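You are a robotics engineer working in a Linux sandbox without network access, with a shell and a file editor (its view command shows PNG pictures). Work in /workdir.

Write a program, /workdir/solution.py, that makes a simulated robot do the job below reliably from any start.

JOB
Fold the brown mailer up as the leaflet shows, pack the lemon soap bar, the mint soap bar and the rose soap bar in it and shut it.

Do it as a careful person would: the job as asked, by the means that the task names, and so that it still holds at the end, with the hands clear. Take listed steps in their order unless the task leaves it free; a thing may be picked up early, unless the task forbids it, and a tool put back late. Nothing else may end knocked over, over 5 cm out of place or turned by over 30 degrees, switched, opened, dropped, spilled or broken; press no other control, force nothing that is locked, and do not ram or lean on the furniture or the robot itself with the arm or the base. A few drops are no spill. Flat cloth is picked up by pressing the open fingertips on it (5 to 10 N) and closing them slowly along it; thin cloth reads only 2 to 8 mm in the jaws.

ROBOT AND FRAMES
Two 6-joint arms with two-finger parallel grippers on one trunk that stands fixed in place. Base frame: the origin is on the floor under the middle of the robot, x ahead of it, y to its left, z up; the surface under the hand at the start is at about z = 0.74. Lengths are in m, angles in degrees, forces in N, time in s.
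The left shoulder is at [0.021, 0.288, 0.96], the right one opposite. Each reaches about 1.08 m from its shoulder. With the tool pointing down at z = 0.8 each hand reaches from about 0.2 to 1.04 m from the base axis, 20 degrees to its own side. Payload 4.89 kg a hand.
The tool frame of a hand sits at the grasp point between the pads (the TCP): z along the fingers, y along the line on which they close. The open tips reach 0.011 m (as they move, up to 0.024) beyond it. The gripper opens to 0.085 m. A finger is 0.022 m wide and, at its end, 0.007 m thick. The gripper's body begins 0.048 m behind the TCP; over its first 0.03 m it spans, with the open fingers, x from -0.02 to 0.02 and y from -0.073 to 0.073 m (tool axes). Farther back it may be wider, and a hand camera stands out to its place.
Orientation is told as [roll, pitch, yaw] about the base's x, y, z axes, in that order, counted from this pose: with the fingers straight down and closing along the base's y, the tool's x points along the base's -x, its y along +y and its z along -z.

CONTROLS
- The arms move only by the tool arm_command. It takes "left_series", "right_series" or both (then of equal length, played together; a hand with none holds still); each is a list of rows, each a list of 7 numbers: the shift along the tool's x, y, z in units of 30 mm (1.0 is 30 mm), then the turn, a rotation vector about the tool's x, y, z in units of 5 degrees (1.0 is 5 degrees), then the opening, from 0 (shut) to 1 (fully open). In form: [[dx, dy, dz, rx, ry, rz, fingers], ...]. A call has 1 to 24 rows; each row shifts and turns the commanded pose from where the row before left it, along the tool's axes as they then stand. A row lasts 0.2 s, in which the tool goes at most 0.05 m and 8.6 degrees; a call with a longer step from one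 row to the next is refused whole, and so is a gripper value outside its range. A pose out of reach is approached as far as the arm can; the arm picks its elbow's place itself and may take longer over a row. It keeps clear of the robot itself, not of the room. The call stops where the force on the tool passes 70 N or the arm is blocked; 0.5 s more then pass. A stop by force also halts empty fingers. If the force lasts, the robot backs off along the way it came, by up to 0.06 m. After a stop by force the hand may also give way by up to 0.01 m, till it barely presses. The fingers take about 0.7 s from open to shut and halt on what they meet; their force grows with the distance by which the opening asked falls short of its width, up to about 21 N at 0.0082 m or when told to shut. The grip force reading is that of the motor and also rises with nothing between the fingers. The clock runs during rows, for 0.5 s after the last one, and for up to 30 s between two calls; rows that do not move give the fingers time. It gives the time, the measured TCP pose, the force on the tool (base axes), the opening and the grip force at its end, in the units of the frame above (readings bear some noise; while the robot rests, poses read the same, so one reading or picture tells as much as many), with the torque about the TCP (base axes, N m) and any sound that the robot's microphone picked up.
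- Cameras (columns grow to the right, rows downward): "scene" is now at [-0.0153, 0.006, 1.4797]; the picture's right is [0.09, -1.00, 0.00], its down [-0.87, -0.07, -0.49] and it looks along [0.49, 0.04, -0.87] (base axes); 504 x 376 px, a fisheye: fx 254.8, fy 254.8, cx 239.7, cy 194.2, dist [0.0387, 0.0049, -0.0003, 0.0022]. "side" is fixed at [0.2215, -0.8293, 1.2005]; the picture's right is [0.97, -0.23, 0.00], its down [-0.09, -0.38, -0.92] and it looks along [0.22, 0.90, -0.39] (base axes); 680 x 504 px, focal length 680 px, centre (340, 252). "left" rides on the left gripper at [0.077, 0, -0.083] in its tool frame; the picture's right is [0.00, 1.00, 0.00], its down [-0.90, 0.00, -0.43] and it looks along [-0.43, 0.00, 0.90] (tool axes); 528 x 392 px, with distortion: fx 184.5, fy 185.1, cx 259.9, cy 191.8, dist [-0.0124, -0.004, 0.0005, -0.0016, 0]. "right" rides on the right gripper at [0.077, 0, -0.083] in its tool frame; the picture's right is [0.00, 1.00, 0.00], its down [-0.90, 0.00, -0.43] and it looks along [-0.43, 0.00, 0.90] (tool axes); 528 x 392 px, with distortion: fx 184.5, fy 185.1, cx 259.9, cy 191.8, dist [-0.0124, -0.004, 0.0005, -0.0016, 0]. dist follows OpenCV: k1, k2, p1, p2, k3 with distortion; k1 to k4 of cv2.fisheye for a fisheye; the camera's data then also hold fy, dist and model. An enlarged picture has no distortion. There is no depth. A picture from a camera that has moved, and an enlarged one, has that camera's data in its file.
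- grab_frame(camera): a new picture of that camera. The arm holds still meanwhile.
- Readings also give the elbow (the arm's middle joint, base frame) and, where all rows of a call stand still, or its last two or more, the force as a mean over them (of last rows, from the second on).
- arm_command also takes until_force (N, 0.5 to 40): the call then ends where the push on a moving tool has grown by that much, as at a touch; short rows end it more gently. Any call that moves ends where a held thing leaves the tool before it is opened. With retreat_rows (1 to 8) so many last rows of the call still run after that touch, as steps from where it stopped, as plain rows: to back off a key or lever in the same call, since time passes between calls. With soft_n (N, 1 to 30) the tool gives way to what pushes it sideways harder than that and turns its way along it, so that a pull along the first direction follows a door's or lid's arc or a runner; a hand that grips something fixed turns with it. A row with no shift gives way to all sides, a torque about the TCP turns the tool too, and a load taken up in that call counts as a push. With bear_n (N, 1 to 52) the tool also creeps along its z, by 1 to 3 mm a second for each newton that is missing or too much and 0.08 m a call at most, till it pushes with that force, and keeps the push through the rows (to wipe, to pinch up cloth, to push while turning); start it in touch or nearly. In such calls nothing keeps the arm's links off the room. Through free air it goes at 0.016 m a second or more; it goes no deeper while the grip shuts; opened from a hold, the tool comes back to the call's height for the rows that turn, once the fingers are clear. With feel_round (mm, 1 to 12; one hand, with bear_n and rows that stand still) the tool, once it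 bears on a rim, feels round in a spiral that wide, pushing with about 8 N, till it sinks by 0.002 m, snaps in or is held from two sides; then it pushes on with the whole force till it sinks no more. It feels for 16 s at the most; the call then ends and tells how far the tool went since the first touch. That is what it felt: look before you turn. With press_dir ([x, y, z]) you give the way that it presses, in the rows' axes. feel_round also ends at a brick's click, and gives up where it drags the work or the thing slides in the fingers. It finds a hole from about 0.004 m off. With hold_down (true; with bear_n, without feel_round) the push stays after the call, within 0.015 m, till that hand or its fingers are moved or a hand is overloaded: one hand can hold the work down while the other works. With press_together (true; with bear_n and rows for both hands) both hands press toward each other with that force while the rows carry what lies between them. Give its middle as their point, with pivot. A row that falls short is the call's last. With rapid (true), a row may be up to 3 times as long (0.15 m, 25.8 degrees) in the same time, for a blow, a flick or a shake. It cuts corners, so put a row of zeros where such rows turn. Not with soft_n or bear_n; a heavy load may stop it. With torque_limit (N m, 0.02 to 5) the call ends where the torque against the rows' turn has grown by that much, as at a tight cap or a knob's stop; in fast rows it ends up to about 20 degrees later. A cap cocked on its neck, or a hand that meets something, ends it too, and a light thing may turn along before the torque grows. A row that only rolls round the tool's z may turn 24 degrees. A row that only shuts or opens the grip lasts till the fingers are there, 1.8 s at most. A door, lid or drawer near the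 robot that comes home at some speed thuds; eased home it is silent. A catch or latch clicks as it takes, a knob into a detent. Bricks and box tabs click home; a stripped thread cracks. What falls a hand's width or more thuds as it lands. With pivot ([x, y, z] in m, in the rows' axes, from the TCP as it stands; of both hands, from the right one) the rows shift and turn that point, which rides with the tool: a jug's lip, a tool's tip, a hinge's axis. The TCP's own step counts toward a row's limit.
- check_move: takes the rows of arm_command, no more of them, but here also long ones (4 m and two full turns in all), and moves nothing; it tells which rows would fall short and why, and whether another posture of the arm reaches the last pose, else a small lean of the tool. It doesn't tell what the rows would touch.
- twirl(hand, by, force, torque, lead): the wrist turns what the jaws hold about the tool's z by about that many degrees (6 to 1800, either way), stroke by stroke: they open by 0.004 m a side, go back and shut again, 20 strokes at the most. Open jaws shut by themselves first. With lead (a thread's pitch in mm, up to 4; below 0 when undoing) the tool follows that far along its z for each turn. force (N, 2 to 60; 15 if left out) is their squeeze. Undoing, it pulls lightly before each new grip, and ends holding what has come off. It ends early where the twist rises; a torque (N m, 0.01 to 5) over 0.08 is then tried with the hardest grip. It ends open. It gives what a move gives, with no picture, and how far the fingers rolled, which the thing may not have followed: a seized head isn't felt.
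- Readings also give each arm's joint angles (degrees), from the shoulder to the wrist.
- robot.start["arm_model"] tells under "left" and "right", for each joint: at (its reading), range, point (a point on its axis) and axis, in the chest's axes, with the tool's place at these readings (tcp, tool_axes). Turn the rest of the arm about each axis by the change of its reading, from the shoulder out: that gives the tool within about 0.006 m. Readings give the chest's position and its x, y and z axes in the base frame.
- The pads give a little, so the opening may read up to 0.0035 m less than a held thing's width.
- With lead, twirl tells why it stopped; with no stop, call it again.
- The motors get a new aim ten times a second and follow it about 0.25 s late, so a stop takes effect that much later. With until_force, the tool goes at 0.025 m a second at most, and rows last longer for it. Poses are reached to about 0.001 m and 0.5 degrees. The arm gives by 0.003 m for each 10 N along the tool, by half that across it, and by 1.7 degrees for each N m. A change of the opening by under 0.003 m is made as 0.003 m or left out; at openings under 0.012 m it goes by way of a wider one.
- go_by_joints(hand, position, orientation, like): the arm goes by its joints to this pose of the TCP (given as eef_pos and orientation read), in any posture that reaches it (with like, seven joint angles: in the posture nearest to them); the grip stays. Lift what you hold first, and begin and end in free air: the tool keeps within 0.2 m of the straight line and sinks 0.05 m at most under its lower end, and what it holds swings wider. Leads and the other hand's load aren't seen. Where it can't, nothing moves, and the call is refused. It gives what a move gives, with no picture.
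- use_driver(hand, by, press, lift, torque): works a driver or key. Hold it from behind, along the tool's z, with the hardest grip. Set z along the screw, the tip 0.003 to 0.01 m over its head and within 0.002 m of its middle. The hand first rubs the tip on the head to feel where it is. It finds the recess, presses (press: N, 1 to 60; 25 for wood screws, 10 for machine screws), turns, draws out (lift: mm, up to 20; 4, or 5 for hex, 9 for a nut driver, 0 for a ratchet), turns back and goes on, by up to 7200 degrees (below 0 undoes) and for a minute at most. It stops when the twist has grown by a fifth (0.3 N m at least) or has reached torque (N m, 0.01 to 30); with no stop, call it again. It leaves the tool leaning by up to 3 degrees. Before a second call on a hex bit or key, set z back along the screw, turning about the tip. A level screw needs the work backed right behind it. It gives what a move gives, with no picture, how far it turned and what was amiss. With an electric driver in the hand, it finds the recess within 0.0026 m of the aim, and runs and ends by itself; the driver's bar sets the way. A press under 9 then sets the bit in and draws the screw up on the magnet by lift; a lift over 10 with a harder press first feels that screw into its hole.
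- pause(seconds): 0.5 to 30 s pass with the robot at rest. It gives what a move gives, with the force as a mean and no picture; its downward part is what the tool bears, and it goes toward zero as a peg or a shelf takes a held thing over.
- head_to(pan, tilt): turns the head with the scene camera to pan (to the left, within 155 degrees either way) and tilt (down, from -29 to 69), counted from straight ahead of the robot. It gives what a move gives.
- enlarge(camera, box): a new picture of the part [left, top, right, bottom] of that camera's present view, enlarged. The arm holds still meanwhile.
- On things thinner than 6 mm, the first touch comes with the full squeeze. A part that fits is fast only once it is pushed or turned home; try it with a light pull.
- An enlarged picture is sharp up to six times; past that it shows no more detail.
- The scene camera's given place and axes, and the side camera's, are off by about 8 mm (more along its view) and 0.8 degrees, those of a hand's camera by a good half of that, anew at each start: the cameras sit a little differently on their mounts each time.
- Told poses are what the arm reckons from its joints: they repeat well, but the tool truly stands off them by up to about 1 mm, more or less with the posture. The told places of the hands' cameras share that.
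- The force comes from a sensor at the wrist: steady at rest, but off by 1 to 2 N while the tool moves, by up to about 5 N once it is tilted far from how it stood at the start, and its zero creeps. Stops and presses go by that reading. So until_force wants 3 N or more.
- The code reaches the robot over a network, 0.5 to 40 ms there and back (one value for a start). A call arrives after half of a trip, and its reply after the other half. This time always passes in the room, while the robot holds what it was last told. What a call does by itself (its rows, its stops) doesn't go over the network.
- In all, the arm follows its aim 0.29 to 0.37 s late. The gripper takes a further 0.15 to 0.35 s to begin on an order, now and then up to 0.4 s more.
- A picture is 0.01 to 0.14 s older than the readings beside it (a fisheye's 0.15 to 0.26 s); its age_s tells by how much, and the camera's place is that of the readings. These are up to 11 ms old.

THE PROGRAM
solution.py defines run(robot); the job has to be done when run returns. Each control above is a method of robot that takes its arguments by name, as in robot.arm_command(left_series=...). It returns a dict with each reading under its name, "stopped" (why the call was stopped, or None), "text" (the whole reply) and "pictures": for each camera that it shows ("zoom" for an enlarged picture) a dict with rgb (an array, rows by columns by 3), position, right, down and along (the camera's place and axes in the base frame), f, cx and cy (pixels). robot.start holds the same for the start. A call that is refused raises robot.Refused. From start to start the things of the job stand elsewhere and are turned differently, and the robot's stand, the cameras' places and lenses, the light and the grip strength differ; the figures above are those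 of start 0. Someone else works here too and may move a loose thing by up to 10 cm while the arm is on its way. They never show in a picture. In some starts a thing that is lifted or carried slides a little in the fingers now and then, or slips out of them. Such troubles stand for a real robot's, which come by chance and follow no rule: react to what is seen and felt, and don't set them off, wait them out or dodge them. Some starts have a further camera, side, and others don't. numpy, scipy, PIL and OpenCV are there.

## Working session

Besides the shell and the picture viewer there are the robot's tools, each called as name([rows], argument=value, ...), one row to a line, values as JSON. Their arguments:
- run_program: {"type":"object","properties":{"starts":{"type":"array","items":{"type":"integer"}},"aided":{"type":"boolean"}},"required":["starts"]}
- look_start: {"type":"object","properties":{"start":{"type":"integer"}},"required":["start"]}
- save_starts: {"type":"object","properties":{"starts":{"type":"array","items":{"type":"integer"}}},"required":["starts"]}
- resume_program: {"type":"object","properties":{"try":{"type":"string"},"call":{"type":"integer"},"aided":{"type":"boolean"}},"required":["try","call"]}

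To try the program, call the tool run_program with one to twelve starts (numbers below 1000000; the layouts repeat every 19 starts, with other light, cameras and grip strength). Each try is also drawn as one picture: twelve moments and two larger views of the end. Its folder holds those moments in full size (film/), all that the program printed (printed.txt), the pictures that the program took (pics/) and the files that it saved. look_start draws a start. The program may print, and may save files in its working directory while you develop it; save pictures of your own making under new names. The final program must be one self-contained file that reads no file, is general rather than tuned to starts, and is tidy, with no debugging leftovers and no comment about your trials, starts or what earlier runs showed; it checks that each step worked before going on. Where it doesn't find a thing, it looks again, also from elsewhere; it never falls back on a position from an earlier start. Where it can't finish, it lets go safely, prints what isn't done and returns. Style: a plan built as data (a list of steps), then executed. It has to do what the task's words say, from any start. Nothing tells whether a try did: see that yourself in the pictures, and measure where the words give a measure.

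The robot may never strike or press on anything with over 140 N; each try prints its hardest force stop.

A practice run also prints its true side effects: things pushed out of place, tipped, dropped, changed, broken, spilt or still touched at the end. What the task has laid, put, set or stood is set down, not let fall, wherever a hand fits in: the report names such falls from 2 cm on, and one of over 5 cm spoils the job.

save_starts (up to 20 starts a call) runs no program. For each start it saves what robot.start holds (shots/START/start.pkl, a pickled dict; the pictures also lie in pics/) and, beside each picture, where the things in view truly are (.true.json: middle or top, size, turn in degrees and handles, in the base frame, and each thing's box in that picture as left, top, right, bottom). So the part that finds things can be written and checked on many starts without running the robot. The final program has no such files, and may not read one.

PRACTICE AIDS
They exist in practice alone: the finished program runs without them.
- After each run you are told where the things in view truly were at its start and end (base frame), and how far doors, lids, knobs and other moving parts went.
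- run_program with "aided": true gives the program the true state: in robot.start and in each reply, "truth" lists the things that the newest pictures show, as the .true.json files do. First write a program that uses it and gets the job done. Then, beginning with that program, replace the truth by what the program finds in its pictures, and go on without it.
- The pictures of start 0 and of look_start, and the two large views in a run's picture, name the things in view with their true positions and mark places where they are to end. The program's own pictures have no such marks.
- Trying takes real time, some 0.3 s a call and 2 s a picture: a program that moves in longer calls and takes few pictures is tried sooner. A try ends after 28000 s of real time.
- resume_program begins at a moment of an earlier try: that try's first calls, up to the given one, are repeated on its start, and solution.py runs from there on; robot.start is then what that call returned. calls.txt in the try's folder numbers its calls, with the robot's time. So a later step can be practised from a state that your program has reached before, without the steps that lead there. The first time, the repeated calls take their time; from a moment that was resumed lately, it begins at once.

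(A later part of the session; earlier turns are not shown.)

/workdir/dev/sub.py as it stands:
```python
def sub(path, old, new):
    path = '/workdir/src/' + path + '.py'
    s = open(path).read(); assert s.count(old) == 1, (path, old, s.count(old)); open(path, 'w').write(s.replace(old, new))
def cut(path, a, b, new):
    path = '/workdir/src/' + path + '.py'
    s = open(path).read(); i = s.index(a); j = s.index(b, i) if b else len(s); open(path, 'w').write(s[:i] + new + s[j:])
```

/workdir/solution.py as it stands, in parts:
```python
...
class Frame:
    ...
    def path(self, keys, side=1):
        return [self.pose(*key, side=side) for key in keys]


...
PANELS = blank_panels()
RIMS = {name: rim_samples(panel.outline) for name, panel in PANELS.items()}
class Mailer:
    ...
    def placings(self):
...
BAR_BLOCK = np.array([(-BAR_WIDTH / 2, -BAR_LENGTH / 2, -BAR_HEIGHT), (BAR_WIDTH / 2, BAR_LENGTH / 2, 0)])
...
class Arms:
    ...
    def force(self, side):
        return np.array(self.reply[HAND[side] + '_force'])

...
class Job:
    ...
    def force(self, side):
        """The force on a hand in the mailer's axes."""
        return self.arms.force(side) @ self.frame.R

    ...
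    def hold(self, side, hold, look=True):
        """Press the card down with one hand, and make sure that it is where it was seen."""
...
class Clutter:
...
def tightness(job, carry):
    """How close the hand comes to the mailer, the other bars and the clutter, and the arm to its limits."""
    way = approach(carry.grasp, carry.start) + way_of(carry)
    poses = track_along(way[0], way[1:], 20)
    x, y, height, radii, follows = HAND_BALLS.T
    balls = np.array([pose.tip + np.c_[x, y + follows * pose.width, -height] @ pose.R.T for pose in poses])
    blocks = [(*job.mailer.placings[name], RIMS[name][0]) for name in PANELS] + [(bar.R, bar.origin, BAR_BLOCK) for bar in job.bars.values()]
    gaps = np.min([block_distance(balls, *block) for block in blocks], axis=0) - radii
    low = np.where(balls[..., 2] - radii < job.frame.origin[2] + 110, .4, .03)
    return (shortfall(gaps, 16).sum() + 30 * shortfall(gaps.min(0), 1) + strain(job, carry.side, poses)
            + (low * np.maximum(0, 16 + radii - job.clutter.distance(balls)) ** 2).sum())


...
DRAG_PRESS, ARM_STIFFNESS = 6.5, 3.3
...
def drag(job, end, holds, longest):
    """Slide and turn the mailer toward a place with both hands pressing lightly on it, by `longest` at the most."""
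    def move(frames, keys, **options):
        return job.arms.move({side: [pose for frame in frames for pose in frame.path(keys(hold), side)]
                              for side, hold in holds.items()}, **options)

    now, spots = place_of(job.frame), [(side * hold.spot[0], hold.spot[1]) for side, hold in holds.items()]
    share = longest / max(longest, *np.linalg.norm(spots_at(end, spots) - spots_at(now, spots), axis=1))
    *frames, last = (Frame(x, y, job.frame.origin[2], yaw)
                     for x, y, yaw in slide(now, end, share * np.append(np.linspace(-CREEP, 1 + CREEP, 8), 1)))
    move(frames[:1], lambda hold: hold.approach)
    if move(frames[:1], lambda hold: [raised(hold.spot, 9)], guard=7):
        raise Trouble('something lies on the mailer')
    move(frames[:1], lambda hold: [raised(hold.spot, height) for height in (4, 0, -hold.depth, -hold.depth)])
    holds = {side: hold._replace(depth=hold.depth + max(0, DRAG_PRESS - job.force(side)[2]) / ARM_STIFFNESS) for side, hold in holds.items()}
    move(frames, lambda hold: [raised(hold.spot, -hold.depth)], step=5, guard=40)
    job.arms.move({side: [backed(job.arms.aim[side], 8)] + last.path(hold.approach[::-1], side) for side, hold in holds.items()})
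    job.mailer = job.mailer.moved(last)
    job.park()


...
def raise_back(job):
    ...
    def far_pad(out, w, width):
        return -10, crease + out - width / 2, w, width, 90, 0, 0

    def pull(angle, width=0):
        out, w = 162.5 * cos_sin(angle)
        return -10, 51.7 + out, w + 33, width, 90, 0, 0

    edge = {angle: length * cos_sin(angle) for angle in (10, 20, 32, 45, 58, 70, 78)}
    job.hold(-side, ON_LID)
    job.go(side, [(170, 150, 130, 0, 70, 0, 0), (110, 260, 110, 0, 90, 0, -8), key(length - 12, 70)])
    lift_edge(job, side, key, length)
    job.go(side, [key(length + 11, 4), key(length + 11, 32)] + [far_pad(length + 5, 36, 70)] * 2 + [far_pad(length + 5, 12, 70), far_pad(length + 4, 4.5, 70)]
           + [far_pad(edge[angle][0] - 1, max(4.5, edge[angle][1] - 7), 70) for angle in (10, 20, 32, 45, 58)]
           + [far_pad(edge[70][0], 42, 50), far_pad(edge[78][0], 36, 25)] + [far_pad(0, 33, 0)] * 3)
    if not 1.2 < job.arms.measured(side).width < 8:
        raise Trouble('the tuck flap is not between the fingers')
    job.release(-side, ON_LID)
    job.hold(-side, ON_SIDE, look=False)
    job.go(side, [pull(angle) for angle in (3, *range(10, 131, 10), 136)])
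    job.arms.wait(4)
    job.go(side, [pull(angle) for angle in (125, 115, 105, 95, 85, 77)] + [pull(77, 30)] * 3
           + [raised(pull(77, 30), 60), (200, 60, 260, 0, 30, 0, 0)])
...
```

```bash
cd /workdir; python3 - <<'E'
import sys; sys.path.insert(0, 'dev')
from sub import *
sub('f_t_bars', "    blocks = [(*job.mailer.placings[name], RIMS[name][0]) for name in PANELS] + [(bar.R, bar.origin, BAR_BLOCK) for bar in job.bars.values()]\n",
 "    blocks = [(*job.mailer.placings[name], RIMS[name][0]) for name in PANELS]\n    blocks += [(bar.R, bar.origin, BAR_BLOCK) for bar in job.bars.values()]\n")
sub('f_u_room', "    holds = {side: hold._replace(depth=hold.depth + max(0, DRAG_PRESS - job.force(side)[2]) / ARM_STIFFNESS) for side, hold in holds.items()}\n",
 "    holds = {side: hold._replace(depth=hold.depth + max(0, DRAG_PRESS - job.force(side)[2]) / ARM_STIFFNESS)\n             for side, hold in holds.items()}\n")
sub('g_fold', " + [far_pad(length + 5, 36, 70)] * 2 + [far_pad(length + 5, 12, 70), far_pad(length + 4, 4.5, 70)]\n",
 " + [far_pad(length + 5, 36, 70)] * 2\n           + [far_pad(length + 5, 12, 70), far_pad(length + 4, 4.5, 70)]\n")
E
dev/build final; awk 'length > 140' solution.py | wc -l; cp solution.py /tmp/solution_104.py; rm -rf /tmp/src_104; cp -r src /tmp/src_104
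```

```text
0
```

run_program(starts=[323,324,325,326,327,328,329,330,331,332,333,337])

```text
start 323: the program ran to its end; ended at 772 s after 350 calls; force stops 0; side effects: none; picture: runs/104_start323/film.png
truly, at the start (base frame, m): brown mailer middle [0.353, -0.044, 0.741], turned -96.0 degrees; lemon soap bar middle [0.58, 0.125, 0.748], turned -33.0 degrees; brown mailer inside top [0.357, -0.044, 0.743], turned -96.0 degrees; mint soap bar middle [0.478, -0.254, 0.748], turned 62.0 degrees; rose soap bar middle [0.59, -0.301, 0.748], turned -170.0 degrees; soap parcel leaflet middle [0.771, -0.066, 0.873], turned -88.0 degrees; brown mailer left lid wing middle [0.528, 0.044, 0.741], turned to 0.0 degrees (shut 90.0, open 0.0); filter housing middle [0.565, -0.503, 0.789], turned -90.0 degrees; blue button middle [0.52, 0.23, 0.747], turned -90.0 degrees; filter housing middle [0.475, -0.503, 0.789], turned -90.0 degrees; brown mailer tuck flap middle [0.594, -0.069, 0.741], turned to -0.0 degrees (shut 90.0, open 0.0); brown mailer left back ear middle [0.446, 0.06, 0.741], turned to 0.0 degrees (shut 90.0, open 0.0); silt cartridge middle [0.56, -0.585, 0.783], turned -90.0 degrees; brown mailer lid middle [0.517, -0.061, 0.741], turned to -0.0 degrees (shut 90.0, open 0.0); red ringed valve middle [0.45, 0.23, 0.774], turned -90.0 degrees; red button middle [0.52, 0.288, 0.747], turned -90.0 degrees
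truly, at the end (base frame, m): brown mailer middle [0.359, -0.047, 0.741], turned -78.0 degrees; lemon soap bar middle [0.352, 0.006, 0.751], turned -82.0 degrees; brown mailer inside top [0.363, -0.046, 0.743], turned -78.0 degrees; mint soap bar middle [0.374, -0.097, 0.751], turned 106.0 degrees; rose soap bar middle [0.363, -0.045, 0.751], turned -79.0 degrees; blue ringed valve middle [0.45, 0.288, 0.774], turned -90.0 degrees; valve collar middle [0.355, 0.335, 0.754], turned -90.0 degrees; red ringed valve middle [0.45, 0.23, 0.774], turned -90.0 degrees; spout ring middle [0.367, 0.255, 0.746], turned -90.0 degrees; valve collar middle [0.355, 0.41, 0.754], turned -90.0 degrees; red button middle [0.52, 0.288, 0.747], turned -90.0 degrees; brown mailer right wall top middle [0.378, -0.135, 0.804], turned to 93.0 degrees (shut 90.0, open 0.0); filter housing middle [0.385, -0.503, 0.789], turned -90.0 degrees; filter housing middle [0.475, -0.503, 0.789], turned -90.0 degrees; blue button middle [0.52, 0.23, 0.747], turned -90.0 degrees; brown mailer right outer wall middle [0.378, -0.138, 0.773], turned to 89.6 degrees (shut 90.0, open 0.0)
truly, parts that move: brown mailer left lid wing turns from 90 (shut) to 0 (open) degrees: 0 at the start, 0 to 147.7 on the way, 89 at the end; brown mailer tuck flap turns from 90 (shut) to 0 (open) degrees: -0 at the start, -49.4 to 117.5 on the way, 89.2 at the end; brown mailer left back ear turns from 90 (shut) to 0 (open) degrees: 0 at the start, -25.7 to 158.2 on the way, 89.5 at the end; brown mailer lid turns from 90 (shut) to 0 (open) degrees: -0 at the start, -11.8 to 90.5 on the way, 90.5 at the end; brown mailer right inner wall turns from 90 (shut) to 0 (open) degrees: -0 at the start, -0 to 140 on the way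, 86.4 at the end; brown mailer right wall top turns from 90 (shut) to 0 (open) degrees: -0 at the start, -0.5 to 94.9 on the way, 93 at the end; brown mailer back wall turns from 90 (shut) to 0 (open) degrees: -0 at the start, -0.1 to 147.1 on the way, 90.9 at the end; brown mailer right back ear turns from 90 (shut) to 0 (open) degrees: 0 at the start, -25.7 to 159.5 on the way, 90 at the end
The mailer is folded, packed and shut.

start 324: the program ran to its end; ended at 834 s after 375 calls; force stops 0; side effects: none; picture: runs/104_start324/film.png
truly, at the start (base frame, m): brown mailer middle [0.311, -0.013, 0.741], turned -103.0 degrees; lemon soap bar middle [0.591, 0.251, 0.748], turned 127.0 degrees; brown mailer inside top [0.315, -0.014, 0.743], turned -103.0 degrees; mint soap bar middle [0.36, -0.231, 0.748], turned 160.0 degrees; rose soap bar middle [0.688, -0.286, 0.748], turned -93.0 degrees; filter housing middle [0.565, -0.453, 0.789], turned -90.0 degrees; blue button middle [0.52, 0.28, 0.747], turned -90.0 degrees; red ringed valve middle [0.45, 0.28, 0.774], turned -90.0 degrees; red button middle [0.52, 0.338, 0.747], turned -90.0 degrees; blue ringed valve middle [0.45, 0.338, 0.774], turned -90.0 degrees; filter housing middle [0.475, -0.453, 0.789], turned -90.0 degrees; silt cartridge middle [0.56, -0.535, 0.783], turned -90.0 degrees; brown mailer left lid wing middle [0.495, 0.053, 0.741], turned to 0.0 degrees (shut 90.0, open 0.0); mineral cartridge middle [0.48, -0.535, 0.783], turned -90.0 degrees; brown mailer left back ear middle [0.416, 0.079, 0.741], turned to 0.0 degrees (shut 90.0, open 0.0); spout ring middle [0.367, 0.305, 0.746], turned -90.0 degrees
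truly, at the end (base frame, m): brown mailer middle [0.353, -0.006, 0.741], turned -92.0 degrees; lemon soap bar middle [0.36, 0.049, 0.751], turned 84.0 degrees; brown mailer inside top [0.357, -0.006, 0.743], turned -92.0 degrees; mint soap bar middle [0.356, -0.06, 0.751], turned -90.0 degrees; rose soap bar middle [0.356, -0.006, 0.751], turned -93.0 degrees; blue ringed valve middle [0.45, 0.338, 0.774], turned -90.0 degrees; red ringed valve middle [0.45, 0.28, 0.774], turned -90.0 degrees; filter housing middle [0.385, -0.453, 0.789], turned -90.0 degrees; filter housing middle [0.475, -0.453, 0.789], turned -90.0 degrees; spout ring middle [0.367, 0.305, 0.746], turned -90.0 degrees; valve collar middle [0.355, 0.385, 0.754], turned -90.0 degrees; red button middle [0.52, 0.338, 0.747], turned -90.0 degrees; blue button middle [0.52, 0.28, 0.747], turned -90.0 degrees; filter housing middle [0.565, -0.453, 0.789], turned -90.0 degrees; valve collar middle [0.355, 0.46, 0.754], turned -90.0 degrees; carbon cartridge middle [0.4, -0.535, 0.783], turned -90.0 degrees
truly, parts that move: brown mailer left lid wing turns from 90 (shut) to 0 (open) degrees: 0 at the start, 0 to 149.2 on the way, 89 at the end; brown mailer left back ear turns from 90 (shut) to 0 (open) degrees: 0 at the start, -24.5 to 160.2 on the way, 89.5 at the end; brown mailer left inner wall turns from 90 (shut) to 0 (open) degrees: -0 at the start, -0 to 140.2 on the way, 88.8 at the end; brown mailer back wall turns from 90 (shut) to 0 (open) degrees: -0 at the start, -0 to 146.6 on the way, 91 at the end; brown mailer right back ear turns from 90 (shut) to 0 (open) degrees: 0 at the start, -24.5 to 157.7 on the way, 89.7 at the end; brown mailer lid turns from 90 (shut) to 0 (open) degrees: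 -0 at the start, -12.5 to 91.2 on the way, 91.2 at the end; brown mailer front wall turns from 90 (shut) to 0 (open) degrees: 0 at the start, 0 to 153.1 on the way, 89.4 at the end; brown mailer right outer wall turns from 90 (shut) to 0 (open) degrees: -0 at the start, -0.1 to 90.5 on the way, 89.6 at the end
The mailer is folded, packed and shut.

start 325: the program ran to its end; ended at 786 s after 360 calls; force stops 0; side effects: none; picture: runs/104_start325/film.png
truly, at the start (base frame, m): brown mailer middle [0.354, -0.002, 0.741], turned -71.0 degrees; lemon soap bar middle [0.534, 0.222, 0.748], turned 70.0 degrees; brown mailer inside top [0.358, -0.001, 0.743], turned -71.0 degrees; mint soap bar middle [0.686, -0.243, 0.748], turned -63.0 degrees; rose soap bar middle [0.548, -0.201, 0.748], turned -34.0 degrees; soap parcel leaflet middle [0.753, 0.051, 0.873], turned -87.0 degrees; brown mailer tuck flap middle [0.583, 0.077, 0.741], turned to -0.0 degrees (shut 90.0, open 0.0); blue button middle [0.52, 0.28, 0.747], turned -90.0 degrees; brown mailer left lid wing middle [0.475, 0.15, 0.741], turned to 0.0 degrees (shut 90.0, open 0.0); filter housing middle [0.565, -0.453, 0.789], turned -90.0 degrees; red ringed valve middle [0.45, 0.28, 0.774], turned -90.0 degrees; brown mailer lid middle [0.509, 0.051, 0.741], turned to -0.0 degrees (shut 90.0, open 0.0); red button middle [0.52, 0.338, 0.747], turned -90.0 degrees; blue ringed valve middle [0.45, 0.338, 0.774], turned -90.0 degrees; brown mailer left back ear middle [0.394, 0.131, 0.741], turned to 0.0 degrees (shut 90.0, open 0.0); filter housing middle [0.475, -0.453, 0.789], turned -90.0 degrees
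truly, at the end (base frame, m): brown mailer middle [0.346, -0.003, 0.741], turned -86.0 degrees; lemon soap bar middle [0.346, 0.053, 0.751], turned -90.0 degrees; brown mailer inside top [0.35, -0.003, 0.743], turned -86.0 degrees; mint soap bar middle [0.355, -0.06, 0.751], turned -82.0 degrees; rose soap bar middle [0.351, -0.004, 0.751], turned -86.0 degrees; blue ringed valve middle [0.45, 0.338, 0.774], turned -90.0 degrees; red ringed valve middle [0.45, 0.28, 0.774], turned -90.0 degrees; filter housing middle [0.385, -0.453, 0.789], turned -90.0 degrees; filter housing middle [0.475, -0.453, 0.789], turned -90.0 degrees; spout ring middle [0.367, 0.305, 0.746], turned -90.0 degrees; valve collar middle [0.355, 0.385, 0.754], turned -90.0 degrees; red button middle [0.52, 0.338, 0.747], turned -90.0 degrees; blue button middle [0.52, 0.28, 0.747], turned -90.0 degrees; filter housing middle [0.565, -0.453, 0.789], turned -90.0 degrees; valve collar middle [0.355, 0.46, 0.754], turned -90.0 degrees; carbon cartridge middle [0.4, -0.535, 0.783], turned -90.0 degrees
truly, parts that move: brown mailer tuck flap turns from 90 (shut) to 0 (open) degrees: -0 at the start, -49.3 to 115.8 on the way, 89.9 at the end; brown mailer left lid wing turns from 90 (shut) to 0 (open) degrees: 0 at the start, 0 to 147 on the way, 89 at the end; brown mailer lid turns from 90 (shut) to 0 (open) degrees: -0 at the start, -11.6 to 89.7 on the way, 89.7 at the end; brown mailer left back ear turns from 90 (shut) to 0 (open) degrees: 0 at the start, -27.8 to 160.1 on the way, 89.5 at the end; brown mailer right inner wall turns from 90 (shut) to 0 (open) degrees: -0 at the start, -0 to 140.4 on the way, 86.3 at the end; brown mailer back wall turns from 90 (shut) to 0 (open) degrees: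 -0 at the start, -0.1 to 148 on the way, 91.1 at the end; brown mailer right back ear turns from 90 (shut) to 0 (open) degrees: 0 at the start, -27.8 to 158.2 on the way, 89.9 at the end; brown mailer left outer wall turns from 90 (shut) to 0 (open) degrees: -0 at the start, -0.1 to 90.5 on the way, 89.6 at the end
The mailer is folded, packed and shut.

start 326: the program ran to its end; ended at 782 s after 349 calls; force stops 0; side effects: none; picture: runs/104_start326/film.png
truly, at the start (base frame, m): brown mailer middle [0.451, -0.13, 0.741], turned -90.0 degrees; lemon soap bar middle [0.67, 0.091, 0.748], turned -22.0 degrees; brown mailer inside top [0.455, -0.13, 0.743], turned -90.0 degrees; mint soap bar middle [0.567, -0.361, 0.748], turned -87.0 degrees; rose soap bar middle [0.735, -0.271, 0.748], turned 158.0 degrees; filter housing middle [0.575, -0.453, 0.789], turned -90.0 degrees; filter housing middle [0.485, -0.453, 0.789], turned -90.0 degrees; filter housing middle [0.665, -0.453, 0.789], turned -90.0 degrees; mineral cartridge middle [0.58, -0.535, 0.783], turned -90.0 degrees; carbon cartridge middle [0.5, -0.535, 0.783], turned -90.0 degrees; silt cartridge middle [0.66, -0.535, 0.783], turned -90.0 degrees; brown mailer left lid wing middle [0.614, -0.024, 0.741], turned to 0.0 degrees (shut 90.0, open 0.0); soap parcel leaflet middle [0.854, 0.004, 0.873], turned -86.0 degrees; brown mailer left back ear middle [0.532, -0.017, 0.741], turned to 0.0 degrees (shut 90.0, open 0.0); brown mailer right inner wall middle [0.452, -0.324, 0.741], turned to -0.0 degrees (shut 90.0, open 0.0); brown mailer right wall top middle [0.452, -0.29, 0.741], turned to -0.0 degrees (shut 90.0, open 0.0)
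truly, at the end (base frame, m): brown mailer middle [0.453, -0.09, 0.741], turned -89.0 degrees; lemon soap bar middle [0.458, -0.037, 0.751], turned -94.0 degrees; brown mailer inside top [0.457, -0.09, 0.743], turned -89.0 degrees; mint soap bar middle [0.457, -0.142, 0.751], turned -86.0 degrees; rose soap bar middle [0.455, -0.089, 0.751], turned 91.0 degrees; brown mailer right wall top middle [0.454, -0.18, 0.804], turned to 91.3 degrees (shut 90.0, open 0.0); valve collar middle [0.455, 0.385, 0.754], turned -90.0 degrees; filter housing middle [0.485, -0.453, 0.789], turned -90.0 degrees; spout ring middle [0.467, 0.305, 0.746], turned -90.0 degrees; brown mailer right outer wall middle [0.454, -0.184, 0.773], turned to 89.6 degrees (shut 90.0, open 0.0); brown mailer right front ear middle [0.425, -0.181, 0.772], turned to 89.8 degrees (shut 90.0, open 0.0); brown mailer right lid wing middle [0.456, -0.173, 0.78], turned to 89.2 degrees (shut 90.0, open 0.0); blue ringed valve middle [0.55, 0.338, 0.774], turned -90.0 degrees; brown mailer right inner wall middle [0.454, -0.177, 0.774], turned to 88.1 degrees (shut 90.0, open 0.0); red ringed valve middle [0.55, 0.28, 0.774], turned -90.0 degrees; brown mailer right back ear middle [0.483, -0.18, 0.771], turned to 90.0 degrees (shut 90.0, open 0.0)
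truly, parts that move: brown mailer left lid wing turns from 90 (shut) to 0 (open) degrees: 0 at the start, -1.3 to 149.7 on the way, 89 at the end; brown mailer left back ear turns from 90 (shut) to 0 (open) degrees: 0 at the start, -22.8 to 143.5 on the way, 89.5 at the end; brown mailer right inner wall turns from 90 (shut) to 0 (open) degrees: -0 at the start, -0 to 140.1 on the way, 88.1 at the end; brown mailer right wall top turns from 90 (shut) to 0 (open) degrees: -0 at the start, -0 to 93.1 on the way, 91.3 at the end; brown mailer right outer wall turns from 90 (shut) to 0 (open) degrees: -0 at the start, -0 to 90.4 on the way, 89.6 at the end; brown mailer right front ear turns from 90 (shut) to 0 (open) degrees: -0 at the start, -43.8 to 152.2 on the way, 89.8 at the end; brown mailer right back ear turns from 90 (shut) to 0 (open) degrees: 0 at the start, -22.8 to 156.9 on the way, 90 at the end; brown mailer back wall turns from 90 (shut) to 0 (open) degrees: -0 at the start, -0 to 146 on the way, 91.1 at the end
The mailer is folded, packed and shut.

start 327: the program ran to its end; ended at 803 s after 376 calls; force stops 0; side effects: none; picture: runs/104_start327/film.png
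truly, at the start (base frame, m): brown mailer middle [0.363, 0.05, 0.741], turned -74.0 degrees; lemon soap bar middle [0.64, 0.225, 0.748], turned 0.0 degrees; brown mailer inside top [0.367, 0.051, 0.743], turned -74.0 degrees; mint soap bar middle [0.515, -0.118, 0.748], turned 145.0 degrees; rose soap bar middle [0.641, -0.025, 0.748], turned 5.0 degrees; filter housing middle [0.615, -0.353, 0.789], turned -90.0 degrees; blue button middle [0.57, 0.38, 0.747], turned -90.0 degrees; soap parcel leaflet middle [0.803, -0.004, 0.873], turned -89.0 degrees; red button middle [0.57, 0.438, 0.747], turned -90.0 degrees; filter housing middle [0.525, -0.353, 0.789], turned -90.0 degrees; red ringed valve middle [0.5, 0.38, 0.774], turned -90.0 degrees; blue ringed valve middle [0.5, 0.438, 0.774], turned -90.0 degrees; silt cartridge middle [0.61, -0.435, 0.783], turned -90.0 degrees; mixer tap leaflet middle [0.784, 0.63, 0.873], turned -90.0 degrees; mineral cartridge middle [0.53, -0.435, 0.783], turned -90.0 degrees; brown mailer right lid wing middle [0.55, -0.006, 0.741], turned to 0.0 degrees (shut 90.0, open 0.0)
truly, at the end (base frame, m): brown mailer middle [0.393, 0.073, 0.741], turned -82.0 degrees; lemon soap bar middle [0.392, 0.128, 0.751], turned 94.0 degrees; brown mailer inside top [0.397, 0.073, 0.743], turned -82.0 degrees; mint soap bar middle [0.405, 0.02, 0.751], turned 101.0 degrees; rose soap bar middle [0.396, 0.074, 0.751], turned 97.0 degrees; filter housing middle [0.435, -0.353, 0.789], turned -90.0 degrees; filter housing middle [0.525, -0.353, 0.789], turned -90.0 degrees; carbon cartridge middle [0.45, -0.435, 0.783], turned -90.0 degrees; red ringed valve middle [0.5, 0.38, 0.774], turned -90.0 degrees; brown mailer left wall top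 middle [0.381, 0.162, 0.804], turned to 91.5 degrees (shut 90.0, open 0.0); spout ring middle [0.417, 0.405, 0.746], turned -90.0 degrees; mineral cartridge middle [0.53, -0.435, 0.783], turned -90.0 degrees; blue ringed valve middle [0.5, 0.438, 0.774], turned -90.0 degrees; brown mailer left back ear middle [0.409, 0.166, 0.771], turned to 89.5 degrees (shut 90.0, open 0.0); brown mailer left outer wall middle [0.38, 0.166, 0.773], turned to 89.6 degrees (shut 90.0, open 0.0); brown mailer left lid wing middle [0.383, 0.155, 0.781], turned to 89.0 degrees (shut 90.0, open 0.0)
truly, parts that move: brown mailer right lid wing turns from 90 (shut) to 0 (open) degrees: 0 at the start, 0 to 148.4 on the way, 89 at the end; brown mailer left inner wall turns from 90 (shut) to 0 (open) degrees: -0 at the start, -0 to 140.4 on the way, 87.8 at the end; brown mailer left back ear turns from 90 (shut) to 0 (open) degrees: 0 at the start, -24.5 to 158.2 on the way, 89.5 at the end; brown mailer left lid wing turns from 90 (shut) to 0 (open) degrees: 0 at the start, 0 to 147.5 on the way, 89 at the end; brown mailer back wall turns from 90 (shut) to 0 (open) degrees: -0 at the start, -0.1 to 146.6 on the way, 91.1 at the end; brown mailer right back ear turns from 90 (shut) to 0 (open) degrees: 0 at the start, -24.5 to 157.8 on the way, 90 at the end; brown mailer lid turns from 90 (shut) to 0 (open) degrees: -0 at the start, -10.9 to 89.5 on the way, 89.5 at the end; brown mailer right outer wall turns from 90 (shut) to 0 (open) degrees: -0 at the start, -0.4 to 90.5 on the way, 89.6 at the end
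Trouble while trying to pack the lemon soap bar: the lemon bar is not between the fingers
The mailer is folded, packed and shut.

start 328: the program ran to its end; ended at 774 s after 362 calls; force stops 0; side effects: none; picture: runs/104_start328/film.png
truly, at the start (base frame, m): brown mailer middle [0.362, 0.02, 0.741], turned -64.0 degrees; lemon soap bar middle [0.55, 0.266, 0.748], turned 154.0 degrees; brown mailer inside top [0.365, 0.022, 0.743], turned -64.0 degrees; mint soap bar middle [0.448, -0.294, 0.748], turned 42.0 degrees; rose soap bar middle [0.656, -0.163, 0.748], turned 132.0 degrees; filter housing middle [0.565, -0.403, 0.789], turned -90.0 degrees; filter housing middle [0.475, -0.403, 0.789], turned -90.0 degrees; silt cartridge middle [0.56, -0.485, 0.783], turned -90.0 degrees; soap parcel leaflet middle [0.756, 0.124, 0.873], turned -95.0 degrees; mineral cartridge middle [0.48, -0.485, 0.783], turned -90.0 degrees; brown mailer tuck flap middle [0.58, 0.125, 0.741], turned to -0.0 degrees (shut 90.0, open 0.0); brown mailer lid middle [0.51, 0.091, 0.741], turned to -0.0 degrees (shut 90.0, open 0.0); filter housing middle [0.385, -0.403, 0.789], turned -90.0 degrees; brown mailer left lid wing middle [0.464, 0.186, 0.741], turned to 0.0 degrees (shut 90.0, open 0.0); brown mailer back wall middle [0.437, 0.056, 0.741], turned to -0.0 degrees (shut 90.0, open 0.0); brown mailer right lid wing middle [0.556, -0.004, 0.741], turned to 0.0 degrees (shut 90.0, open 0.0)
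truly, at the end (base frame, m): brown mailer middle [0.346, 0.006, 0.741], turned -91.0 degrees; lemon soap bar middle [0.351, 0.061, 0.751], turned 85.0 degrees; brown mailer inside top [0.35, 0.006, 0.743], turned -91.0 degrees; mint soap bar middle [0.351, -0.046, 0.751], turned 93.0 degrees; rose soap bar middle [0.349, 0.007, 0.751], turned 89.0 degrees; filter housing middle [0.385, -0.403, 0.789], turned -90.0 degrees; filter housing middle [0.475, -0.403, 0.789], turned -90.0 degrees; red ringed valve middle [0.45, 0.33, 0.774], turned -90.0 degrees; blue ringed valve middle [0.45, 0.388, 0.774], turned -90.0 degrees; spout ring middle [0.367, 0.355, 0.746], turned -90.0 degrees; filter housing middle [0.565, -0.403, 0.789], turned -90.0 degrees; blue button middle [0.52, 0.33, 0.747], turned -90.0 degrees; carbon cartridge middle [0.4, -0.485, 0.783], turned -90.0 degrees; valve collar middle [0.355, 0.435, 0.754], turned -90.0 degrees; red button middle [0.52, 0.388, 0.747], turned -90.0 degrees; mineral cartridge middle [0.48, -0.485, 0.783], turned -90.0 degrees
truly, parts that move: brown mailer tuck flap turns from 90 (shut) to 0 (open) degrees: -0 at the start, -49.7 to 119.5 on the way, 88.2 at the end; brown mailer lid turns from 90 (shut) to 0 (open) degrees: -0 at the start, -10.7 to 91.4 on the way, 91.3 at the end; brown mailer left lid wing turns from 90 (shut) to 0 (open) degrees: 0 at the start, 0 to 148.4 on the way, 89 at the end; brown mailer back wall turns from 90 (shut) to 0 (open) degrees: -0 at the start, -0 to 146.7 on the way, 91 at the end; brown mailer right lid wing turns from 90 (shut) to 0 (open) degrees: 0 at the start, 0 to 148.8 on the way, 89 at the end; brown mailer right back ear turns from 90 (shut) to 0 (open) degrees: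 0 at the start, -24.5 to 158.7 on the way, 89.6 at the end; brown mailer left back ear turns from 90 (shut) to 0 (open) degrees: 0 at the start, -24.5 to 157.7 on the way, 89.5 at the end; brown mailer right outer wall turns from 90 (shut) to 0 (open) degrees: -0 at the start, -0.1 to 90.5 on the way, 89.6 at the end
The mailer is folded, packed and shut.

start 329: the program ran to its end; ended at 785 s after 360 calls; force stops 0; side effects: none; picture: runs/104_start329/film.png
truly, at the start (base frame, m): brown mailer middle [0.309, -0.052, 0.741], turned -78.0 degrees; lemon soap bar middle [0.509, 0.186, 0.748], turned 135.0 degrees; brown mailer inside top [0.313, -0.051, 0.743], turned -78.0 degrees; mint soap bar middle [0.564, -0.347, 0.748], turned -62.0 degrees; rose soap bar middle [0.513, -0.198, 0.748], turned -113.0 degrees; filter housing middle [0.565, -0.453, 0.789], turned -90.0 degrees; silt cartridge middle [0.56, -0.535, 0.783], turned -90.0 degrees; filter housing middle [0.475, -0.453, 0.789], turned -90.0 degrees; mineral cartridge middle [0.48, -0.535, 0.783], turned -90.0 degrees; brown mailer tuck flap middle [0.546, 0.0, 0.741], turned to -0.0 degrees (shut 90.0, open 0.0); brown mailer left lid wing middle [0.447, 0.086, 0.741], turned to 0.0 degrees (shut 90.0, open 0.0); brown mailer lid middle [0.47, -0.016, 0.741], turned to -0.0 degrees (shut 90.0, open 0.0); soap parcel leaflet middle [0.757, -0.102, 0.873], turned -87.0 degrees; filter housing middle [0.385, -0.453, 0.789], turned -90.0 degrees; carbon cartridge middle [0.4, -0.535, 0.783], turned -90.0 degrees; water filter leaflet middle [0.774, -0.74, 0.873], turned -90.0 degrees
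truly, at the end (base frame, m): brown mailer middle [0.348, -0.017, 0.741], turned -89.0 degrees; lemon soap bar middle [0.351, 0.038, 0.751], turned 88.0 degrees; brown mailer inside top [0.352, -0.017, 0.743], turned -89.0 degrees; rose soap bar middle [0.347, -0.016, 0.751], turned 91.0 degrees; blue ringed valve middle [0.45, 0.338, 0.774], turned -90.0 degrees; red ringed valve middle [0.45, 0.28, 0.774], turned -90.0 degrees; filter housing middle [0.385, -0.453, 0.789], turned -90.0 degrees; filter housing middle [0.475, -0.453, 0.789], turned -90.0 degrees; spout ring middle [0.367, 0.305, 0.746], turned -90.0 degrees; valve collar middle [0.355, 0.385, 0.754], turned -90.0 degrees; red button middle [0.52, 0.338, 0.747], turned -90.0 degrees; blue button middle [0.52, 0.28, 0.747], turned -90.0 degrees; filter housing middle [0.565, -0.453, 0.789], turned -90.0 degrees; valve collar middle [0.355, 0.46, 0.754], turned -90.0 degrees; brown mailer right wall top middle [0.35, -0.107, 0.804], turned to 91.3 degrees (shut 90.0, open 0.0); carbon cartridge middle [0.4, -0.535, 0.783], turned -90.0 degrees
truly, parts that move: brown mailer tuck flap turns from 90 (shut) to 0 (open) degrees: -0 at the start, -52.2 to 117.3 on the way, 90 at the end; brown mailer left lid wing turns from 90 (shut) to 0 (open) degrees: 0 at the start, 0 to 148.7 on the way, 89 at the end; brown mailer lid turns from 90 (shut) to 0 (open) degrees: -0 at the start, -11.5 to 89.6 on the way, 89.6 at the end; brown mailer right inner wall turns from 90 (shut) to 0 (open) degrees: -0 at the start, -0 to 140 on the way, 88 at the end; brown mailer back wall turns from 90 (shut) to 0 (open) degrees: -0 at the start, -0 to 147 on the way, 91.1 at the end; brown mailer left back ear turns from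 90 (shut) to 0 (open) degrees: 0 at the start, -25.7 to 159.9 on the way, 89.5 at the end; brown mailer right back ear turns from 90 (shut) to 0 (open) degrees: 0 at the start, -25.7 to 158.8 on the way, 90 at the end; brown mailer front wall turns from 90 (shut) to 0 (open) degrees: 0 at the start, 0 to 152.2 on the way, 89.2 at the end
The mailer is folded, packed and shut.

start 330: the program ran to its end; ended at 765 s after 348 calls; force stops 0; side effects: none; picture: runs/104_start330/film.png
truly, at the start (base frame, m): brown mailer middle [0.367, -0.056, 0.741], turned -85.0 degrees; lemon soap bar middle [0.651, 0.232, 0.748], turned -114.0 degrees; brown mailer inside top [0.371, -0.056, 0.743], turned -85.0 degrees; mint soap bar middle [0.606, -0.249, 0.748], turned 68.0 degrees; rose soap bar middle [0.659, -0.151, 0.748], turned -148.0 degrees; filter housing middle [0.615, -0.403, 0.789], turned -90.0 degrees; brown mailer left lid wing middle [0.522, 0.063, 0.741], turned to 0.0 degrees (shut 90.0, open 0.0); filter housing middle [0.525, -0.403, 0.789], turned -90.0 degrees; brown mailer left back ear middle [0.439, 0.063, 0.741], turned to 0.0 degrees (shut 90.0, open 0.0); silt cartridge middle [0.61, -0.485, 0.783], turned -90.0 degrees; brown mailer lid middle [0.531, -0.042, 0.741], turned to -0.0 degrees (shut 90.0, open 0.0); brown mailer tuck flap middle [0.608, -0.035, 0.741], turned to -0.0 degrees (shut 90.0, open 0.0); mineral cartridge middle [0.53, -0.485, 0.783], turned -90.0 degrees; red ringed valve middle [0.5, 0.33, 0.774], turned -90.0 degrees; brown mailer left wall top middle [0.353, 0.103, 0.741], turned to -0.0 degrees (shut 90.0, open 0.0); brown mailer left inner wall middle [0.351, 0.137, 0.741], turned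 to -0.0 degrees (shut 90.0, open 0.0)
truly, at the end (base frame, m): brown mailer middle [0.397, -0.04, 0.741], turned -85.0 degrees; lemon soap bar middle [0.396, 0.011, 0.751], turned -86.0 degrees; brown mailer inside top [0.401, -0.04, 0.743], turned -85.0 degrees; mint soap bar middle [0.405, -0.093, 0.751], turned 98.0 degrees; rose soap bar middle [0.4, -0.041, 0.751], turned -85.0 degrees; filter housing middle [0.435, -0.403, 0.789], turned -90.0 degrees; filter housing middle [0.525, -0.403, 0.789], turned -90.0 degrees; red ringed valve middle [0.5, 0.33, 0.774], turned -90.0 degrees; spout ring middle [0.417, 0.355, 0.746], turned -90.0 degrees; blue ringed valve middle [0.5, 0.388, 0.774], turned -90.0 degrees; valve collar middle [0.405, 0.435, 0.754], turned -90.0 degrees; carbon cartridge middle [0.45, -0.485, 0.783], turned -90.0 degrees; brown mailer right wall top middle [0.405, -0.13, 0.804], turned to 92.7 degrees (shut 90.0, open 0.0); blue button middle [0.57, 0.33, 0.747], turned -90.0 degrees; mineral cartridge middle [0.53, -0.485, 0.783], turned -90.0 degrees; filter housing middle [0.615, -0.403, 0.789], turned -90.0 degrees
truly, parts that move: brown mailer left lid wing turns from 90 (shut) to 0 (open) degrees: 0 at the start, 0 to 146.1 on the way, 89 at the end; brown mailer left back ear turns from 90 (shut) to 0 (open) degrees: 0 at the start, -23.7 to 159.4 on the way, 89.5 at the end; brown mailer lid turns from 90 (shut) to 0 (open) degrees: -0 at the start, -12.1 to 90 on the way, 90 at the end; brown mailer tuck flap turns from 90 (shut) to 0 (open) degrees: -0 at the start, -51.1 to 118.2 on the way, 89.6 at the end; brown mailer left wall top turns from 90 (shut) to 0 (open) degrees: -0 at the start, -0.6 to 92.2 on the way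, 89.4 at the end; brown mailer left inner wall turns from 90 (shut) to 0 (open) degrees: -0 at the start, -0 to 139.8 on the way, 89.9 at the end; brown mailer right inner wall turns from 90 (shut) to 0 (open) degrees: -0 at the start, -0 to 139.9 on the way, 86.6 at the end; brown mailer right wall top turns from 90 (shut) to 0 (open) degrees: -0 at the start, -0 to 94.6 on the way, 92.7 at the end
The mailer is folded, packed and shut.

start 331: the program ran to its end; ended at 829 s after 363 calls; force stops 0; side effects: none; picture: runs/104_start331/film.png
truly, at the start (base frame, m): brown mailer middle [0.479, 0.045, 0.741], turned -100.0 degrees; lemon soap bar middle [0.625, 0.221, 0.748], turned 118.0 degrees; brown mailer inside top [0.483, 0.045, 0.743], turned -100.0 degrees; mint soap bar middle [0.617, -0.168, 0.748], turned 23.0 degrees; rose soap bar middle [0.715, -0.137, 0.748], turned -175.0 degrees; brown mailer left lid wing middle [0.659, 0.12, 0.741], turned to 0.0 degrees (shut 90.0, open 0.0); brown mailer left back ear middle [0.579, 0.142, 0.741], turned to 0.0 degrees (shut 90.0, open 0.0); brown mailer left inner wall middle [0.513, 0.236, 0.741], turned to -0.0 degrees (shut 90.0, open 0.0); filter housing middle [0.535, -0.303, 0.789], turned -90.0 degrees; brown mailer left wall top middle [0.507, 0.203, 0.741], turned to -0.0 degrees (shut 90.0, open 0.0); brown mailer left outer wall middle [0.501, 0.168, 0.741], turned to -0.0 degrees (shut 90.0, open 0.0); filter housing middle [0.625, -0.303, 0.789], turned -90.0 degrees; red ringed valve middle [0.6, 0.43, 0.774], turned -90.0 degrees; blue button middle [0.67, 0.43, 0.747], turned -90.0 degrees; brown mailer lid middle [0.641, 0.016, 0.741], turned to -0.0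 degrees (shut 90.0, open 0.0); soap parcel leaflet middle [0.893, 0.021, 0.873], turned -88.0 degrees
truly, at the end (base frame, m): brown mailer middle [0.498, 0.072, 0.741], turned -105.0 degrees; lemon soap bar middle [0.518, 0.124, 0.751], turned 70.0 degrees; brown mailer inside top [0.502, 0.071, 0.743], turned -105.0 degrees; mint soap bar middle [0.486, 0.016, 0.751], turned 79.0 degrees; rose soap bar middle [0.499, 0.071, 0.751], turned -106.0 degrees; filter housing middle [0.535, -0.303, 0.789], turned -90.0 degrees; carbon cartridge middle [0.55, -0.385, 0.783], turned -90.0 degrees; brown mailer left wall top middle [0.522, 0.159, 0.805], turned to 90.3 degrees (shut 90.0, open 0.0); brown mailer left front ear middle [0.493, 0.167, 0.772], turned to 89.4 degrees (shut 90.0, open 0.0); filter housing middle [0.625, -0.303, 0.789], turned -90.0 degrees; brown mailer left outer wall middle [0.523, 0.162, 0.773], turned to 89.6 degrees (shut 90.0, open 0.0); brown mailer left lid wing middle [0.521, 0.151, 0.78], turned to 89.0 degrees (shut 90.0, open 0.0); brown mailer left inner wall middle [0.521, 0.156, 0.774], turned to 89.1 degrees (shut 90.0, open 0.0); spout ring middle [0.517, 0.455, 0.746], turned -90.0 degrees; housing seal middle [0.483, -0.502, 0.755], turned -90.0 degrees; mineral cartridge middle [0.63, -0.385, 0.783], turned -90.0 degrees
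truly, parts that move: brown mailer left lid wing turns from 90 (shut) to 0 (open) degrees: 0 at the start, 0 to 147 on the way, 89 at the end; brown mailer left back ear turns from 90 (shut) to 0 (open) degrees: 0 at the start, -24.4 to 159.3 on the way, 89.5 at the end; brown mailer left inner wall turns from 90 (shut) to 0 (open) degrees: -0 at the start, -0 to 139.9 on the way, 89.1 at the end; brown mailer left wall top turns from 90 (shut) to 0 (open) degrees: -0 at the start, -0.5 to 92.3 on the way, 90.3 at the end; brown mailer left outer wall turns from 90 (shut) to 0 (open) degrees: -0 at the start, -0 to 90.5 on the way, 89.6 at the end; brown mailer lid turns from 90 (shut) to 0 (open) degrees: -0 at the start, -11 to 90.3 on the way, 90.3 at the end; brown mailer left front ear turns from 90 (shut) to 0 (open) degrees: -0 at the start, -41.8 to 153.2 on the way, 89.4 at the end; brown mailer right inner wall turns from 90 (shut) to 0 (open) degrees: -0 at the start, -0 to 139.6 on the way, 86.3 at the end
The mailer is folded, packed and shut.

start 332: the program ran to its end; ended at 757 s after 340 calls; force stops 0; side effects: none; picture: runs/104_start332/film.png
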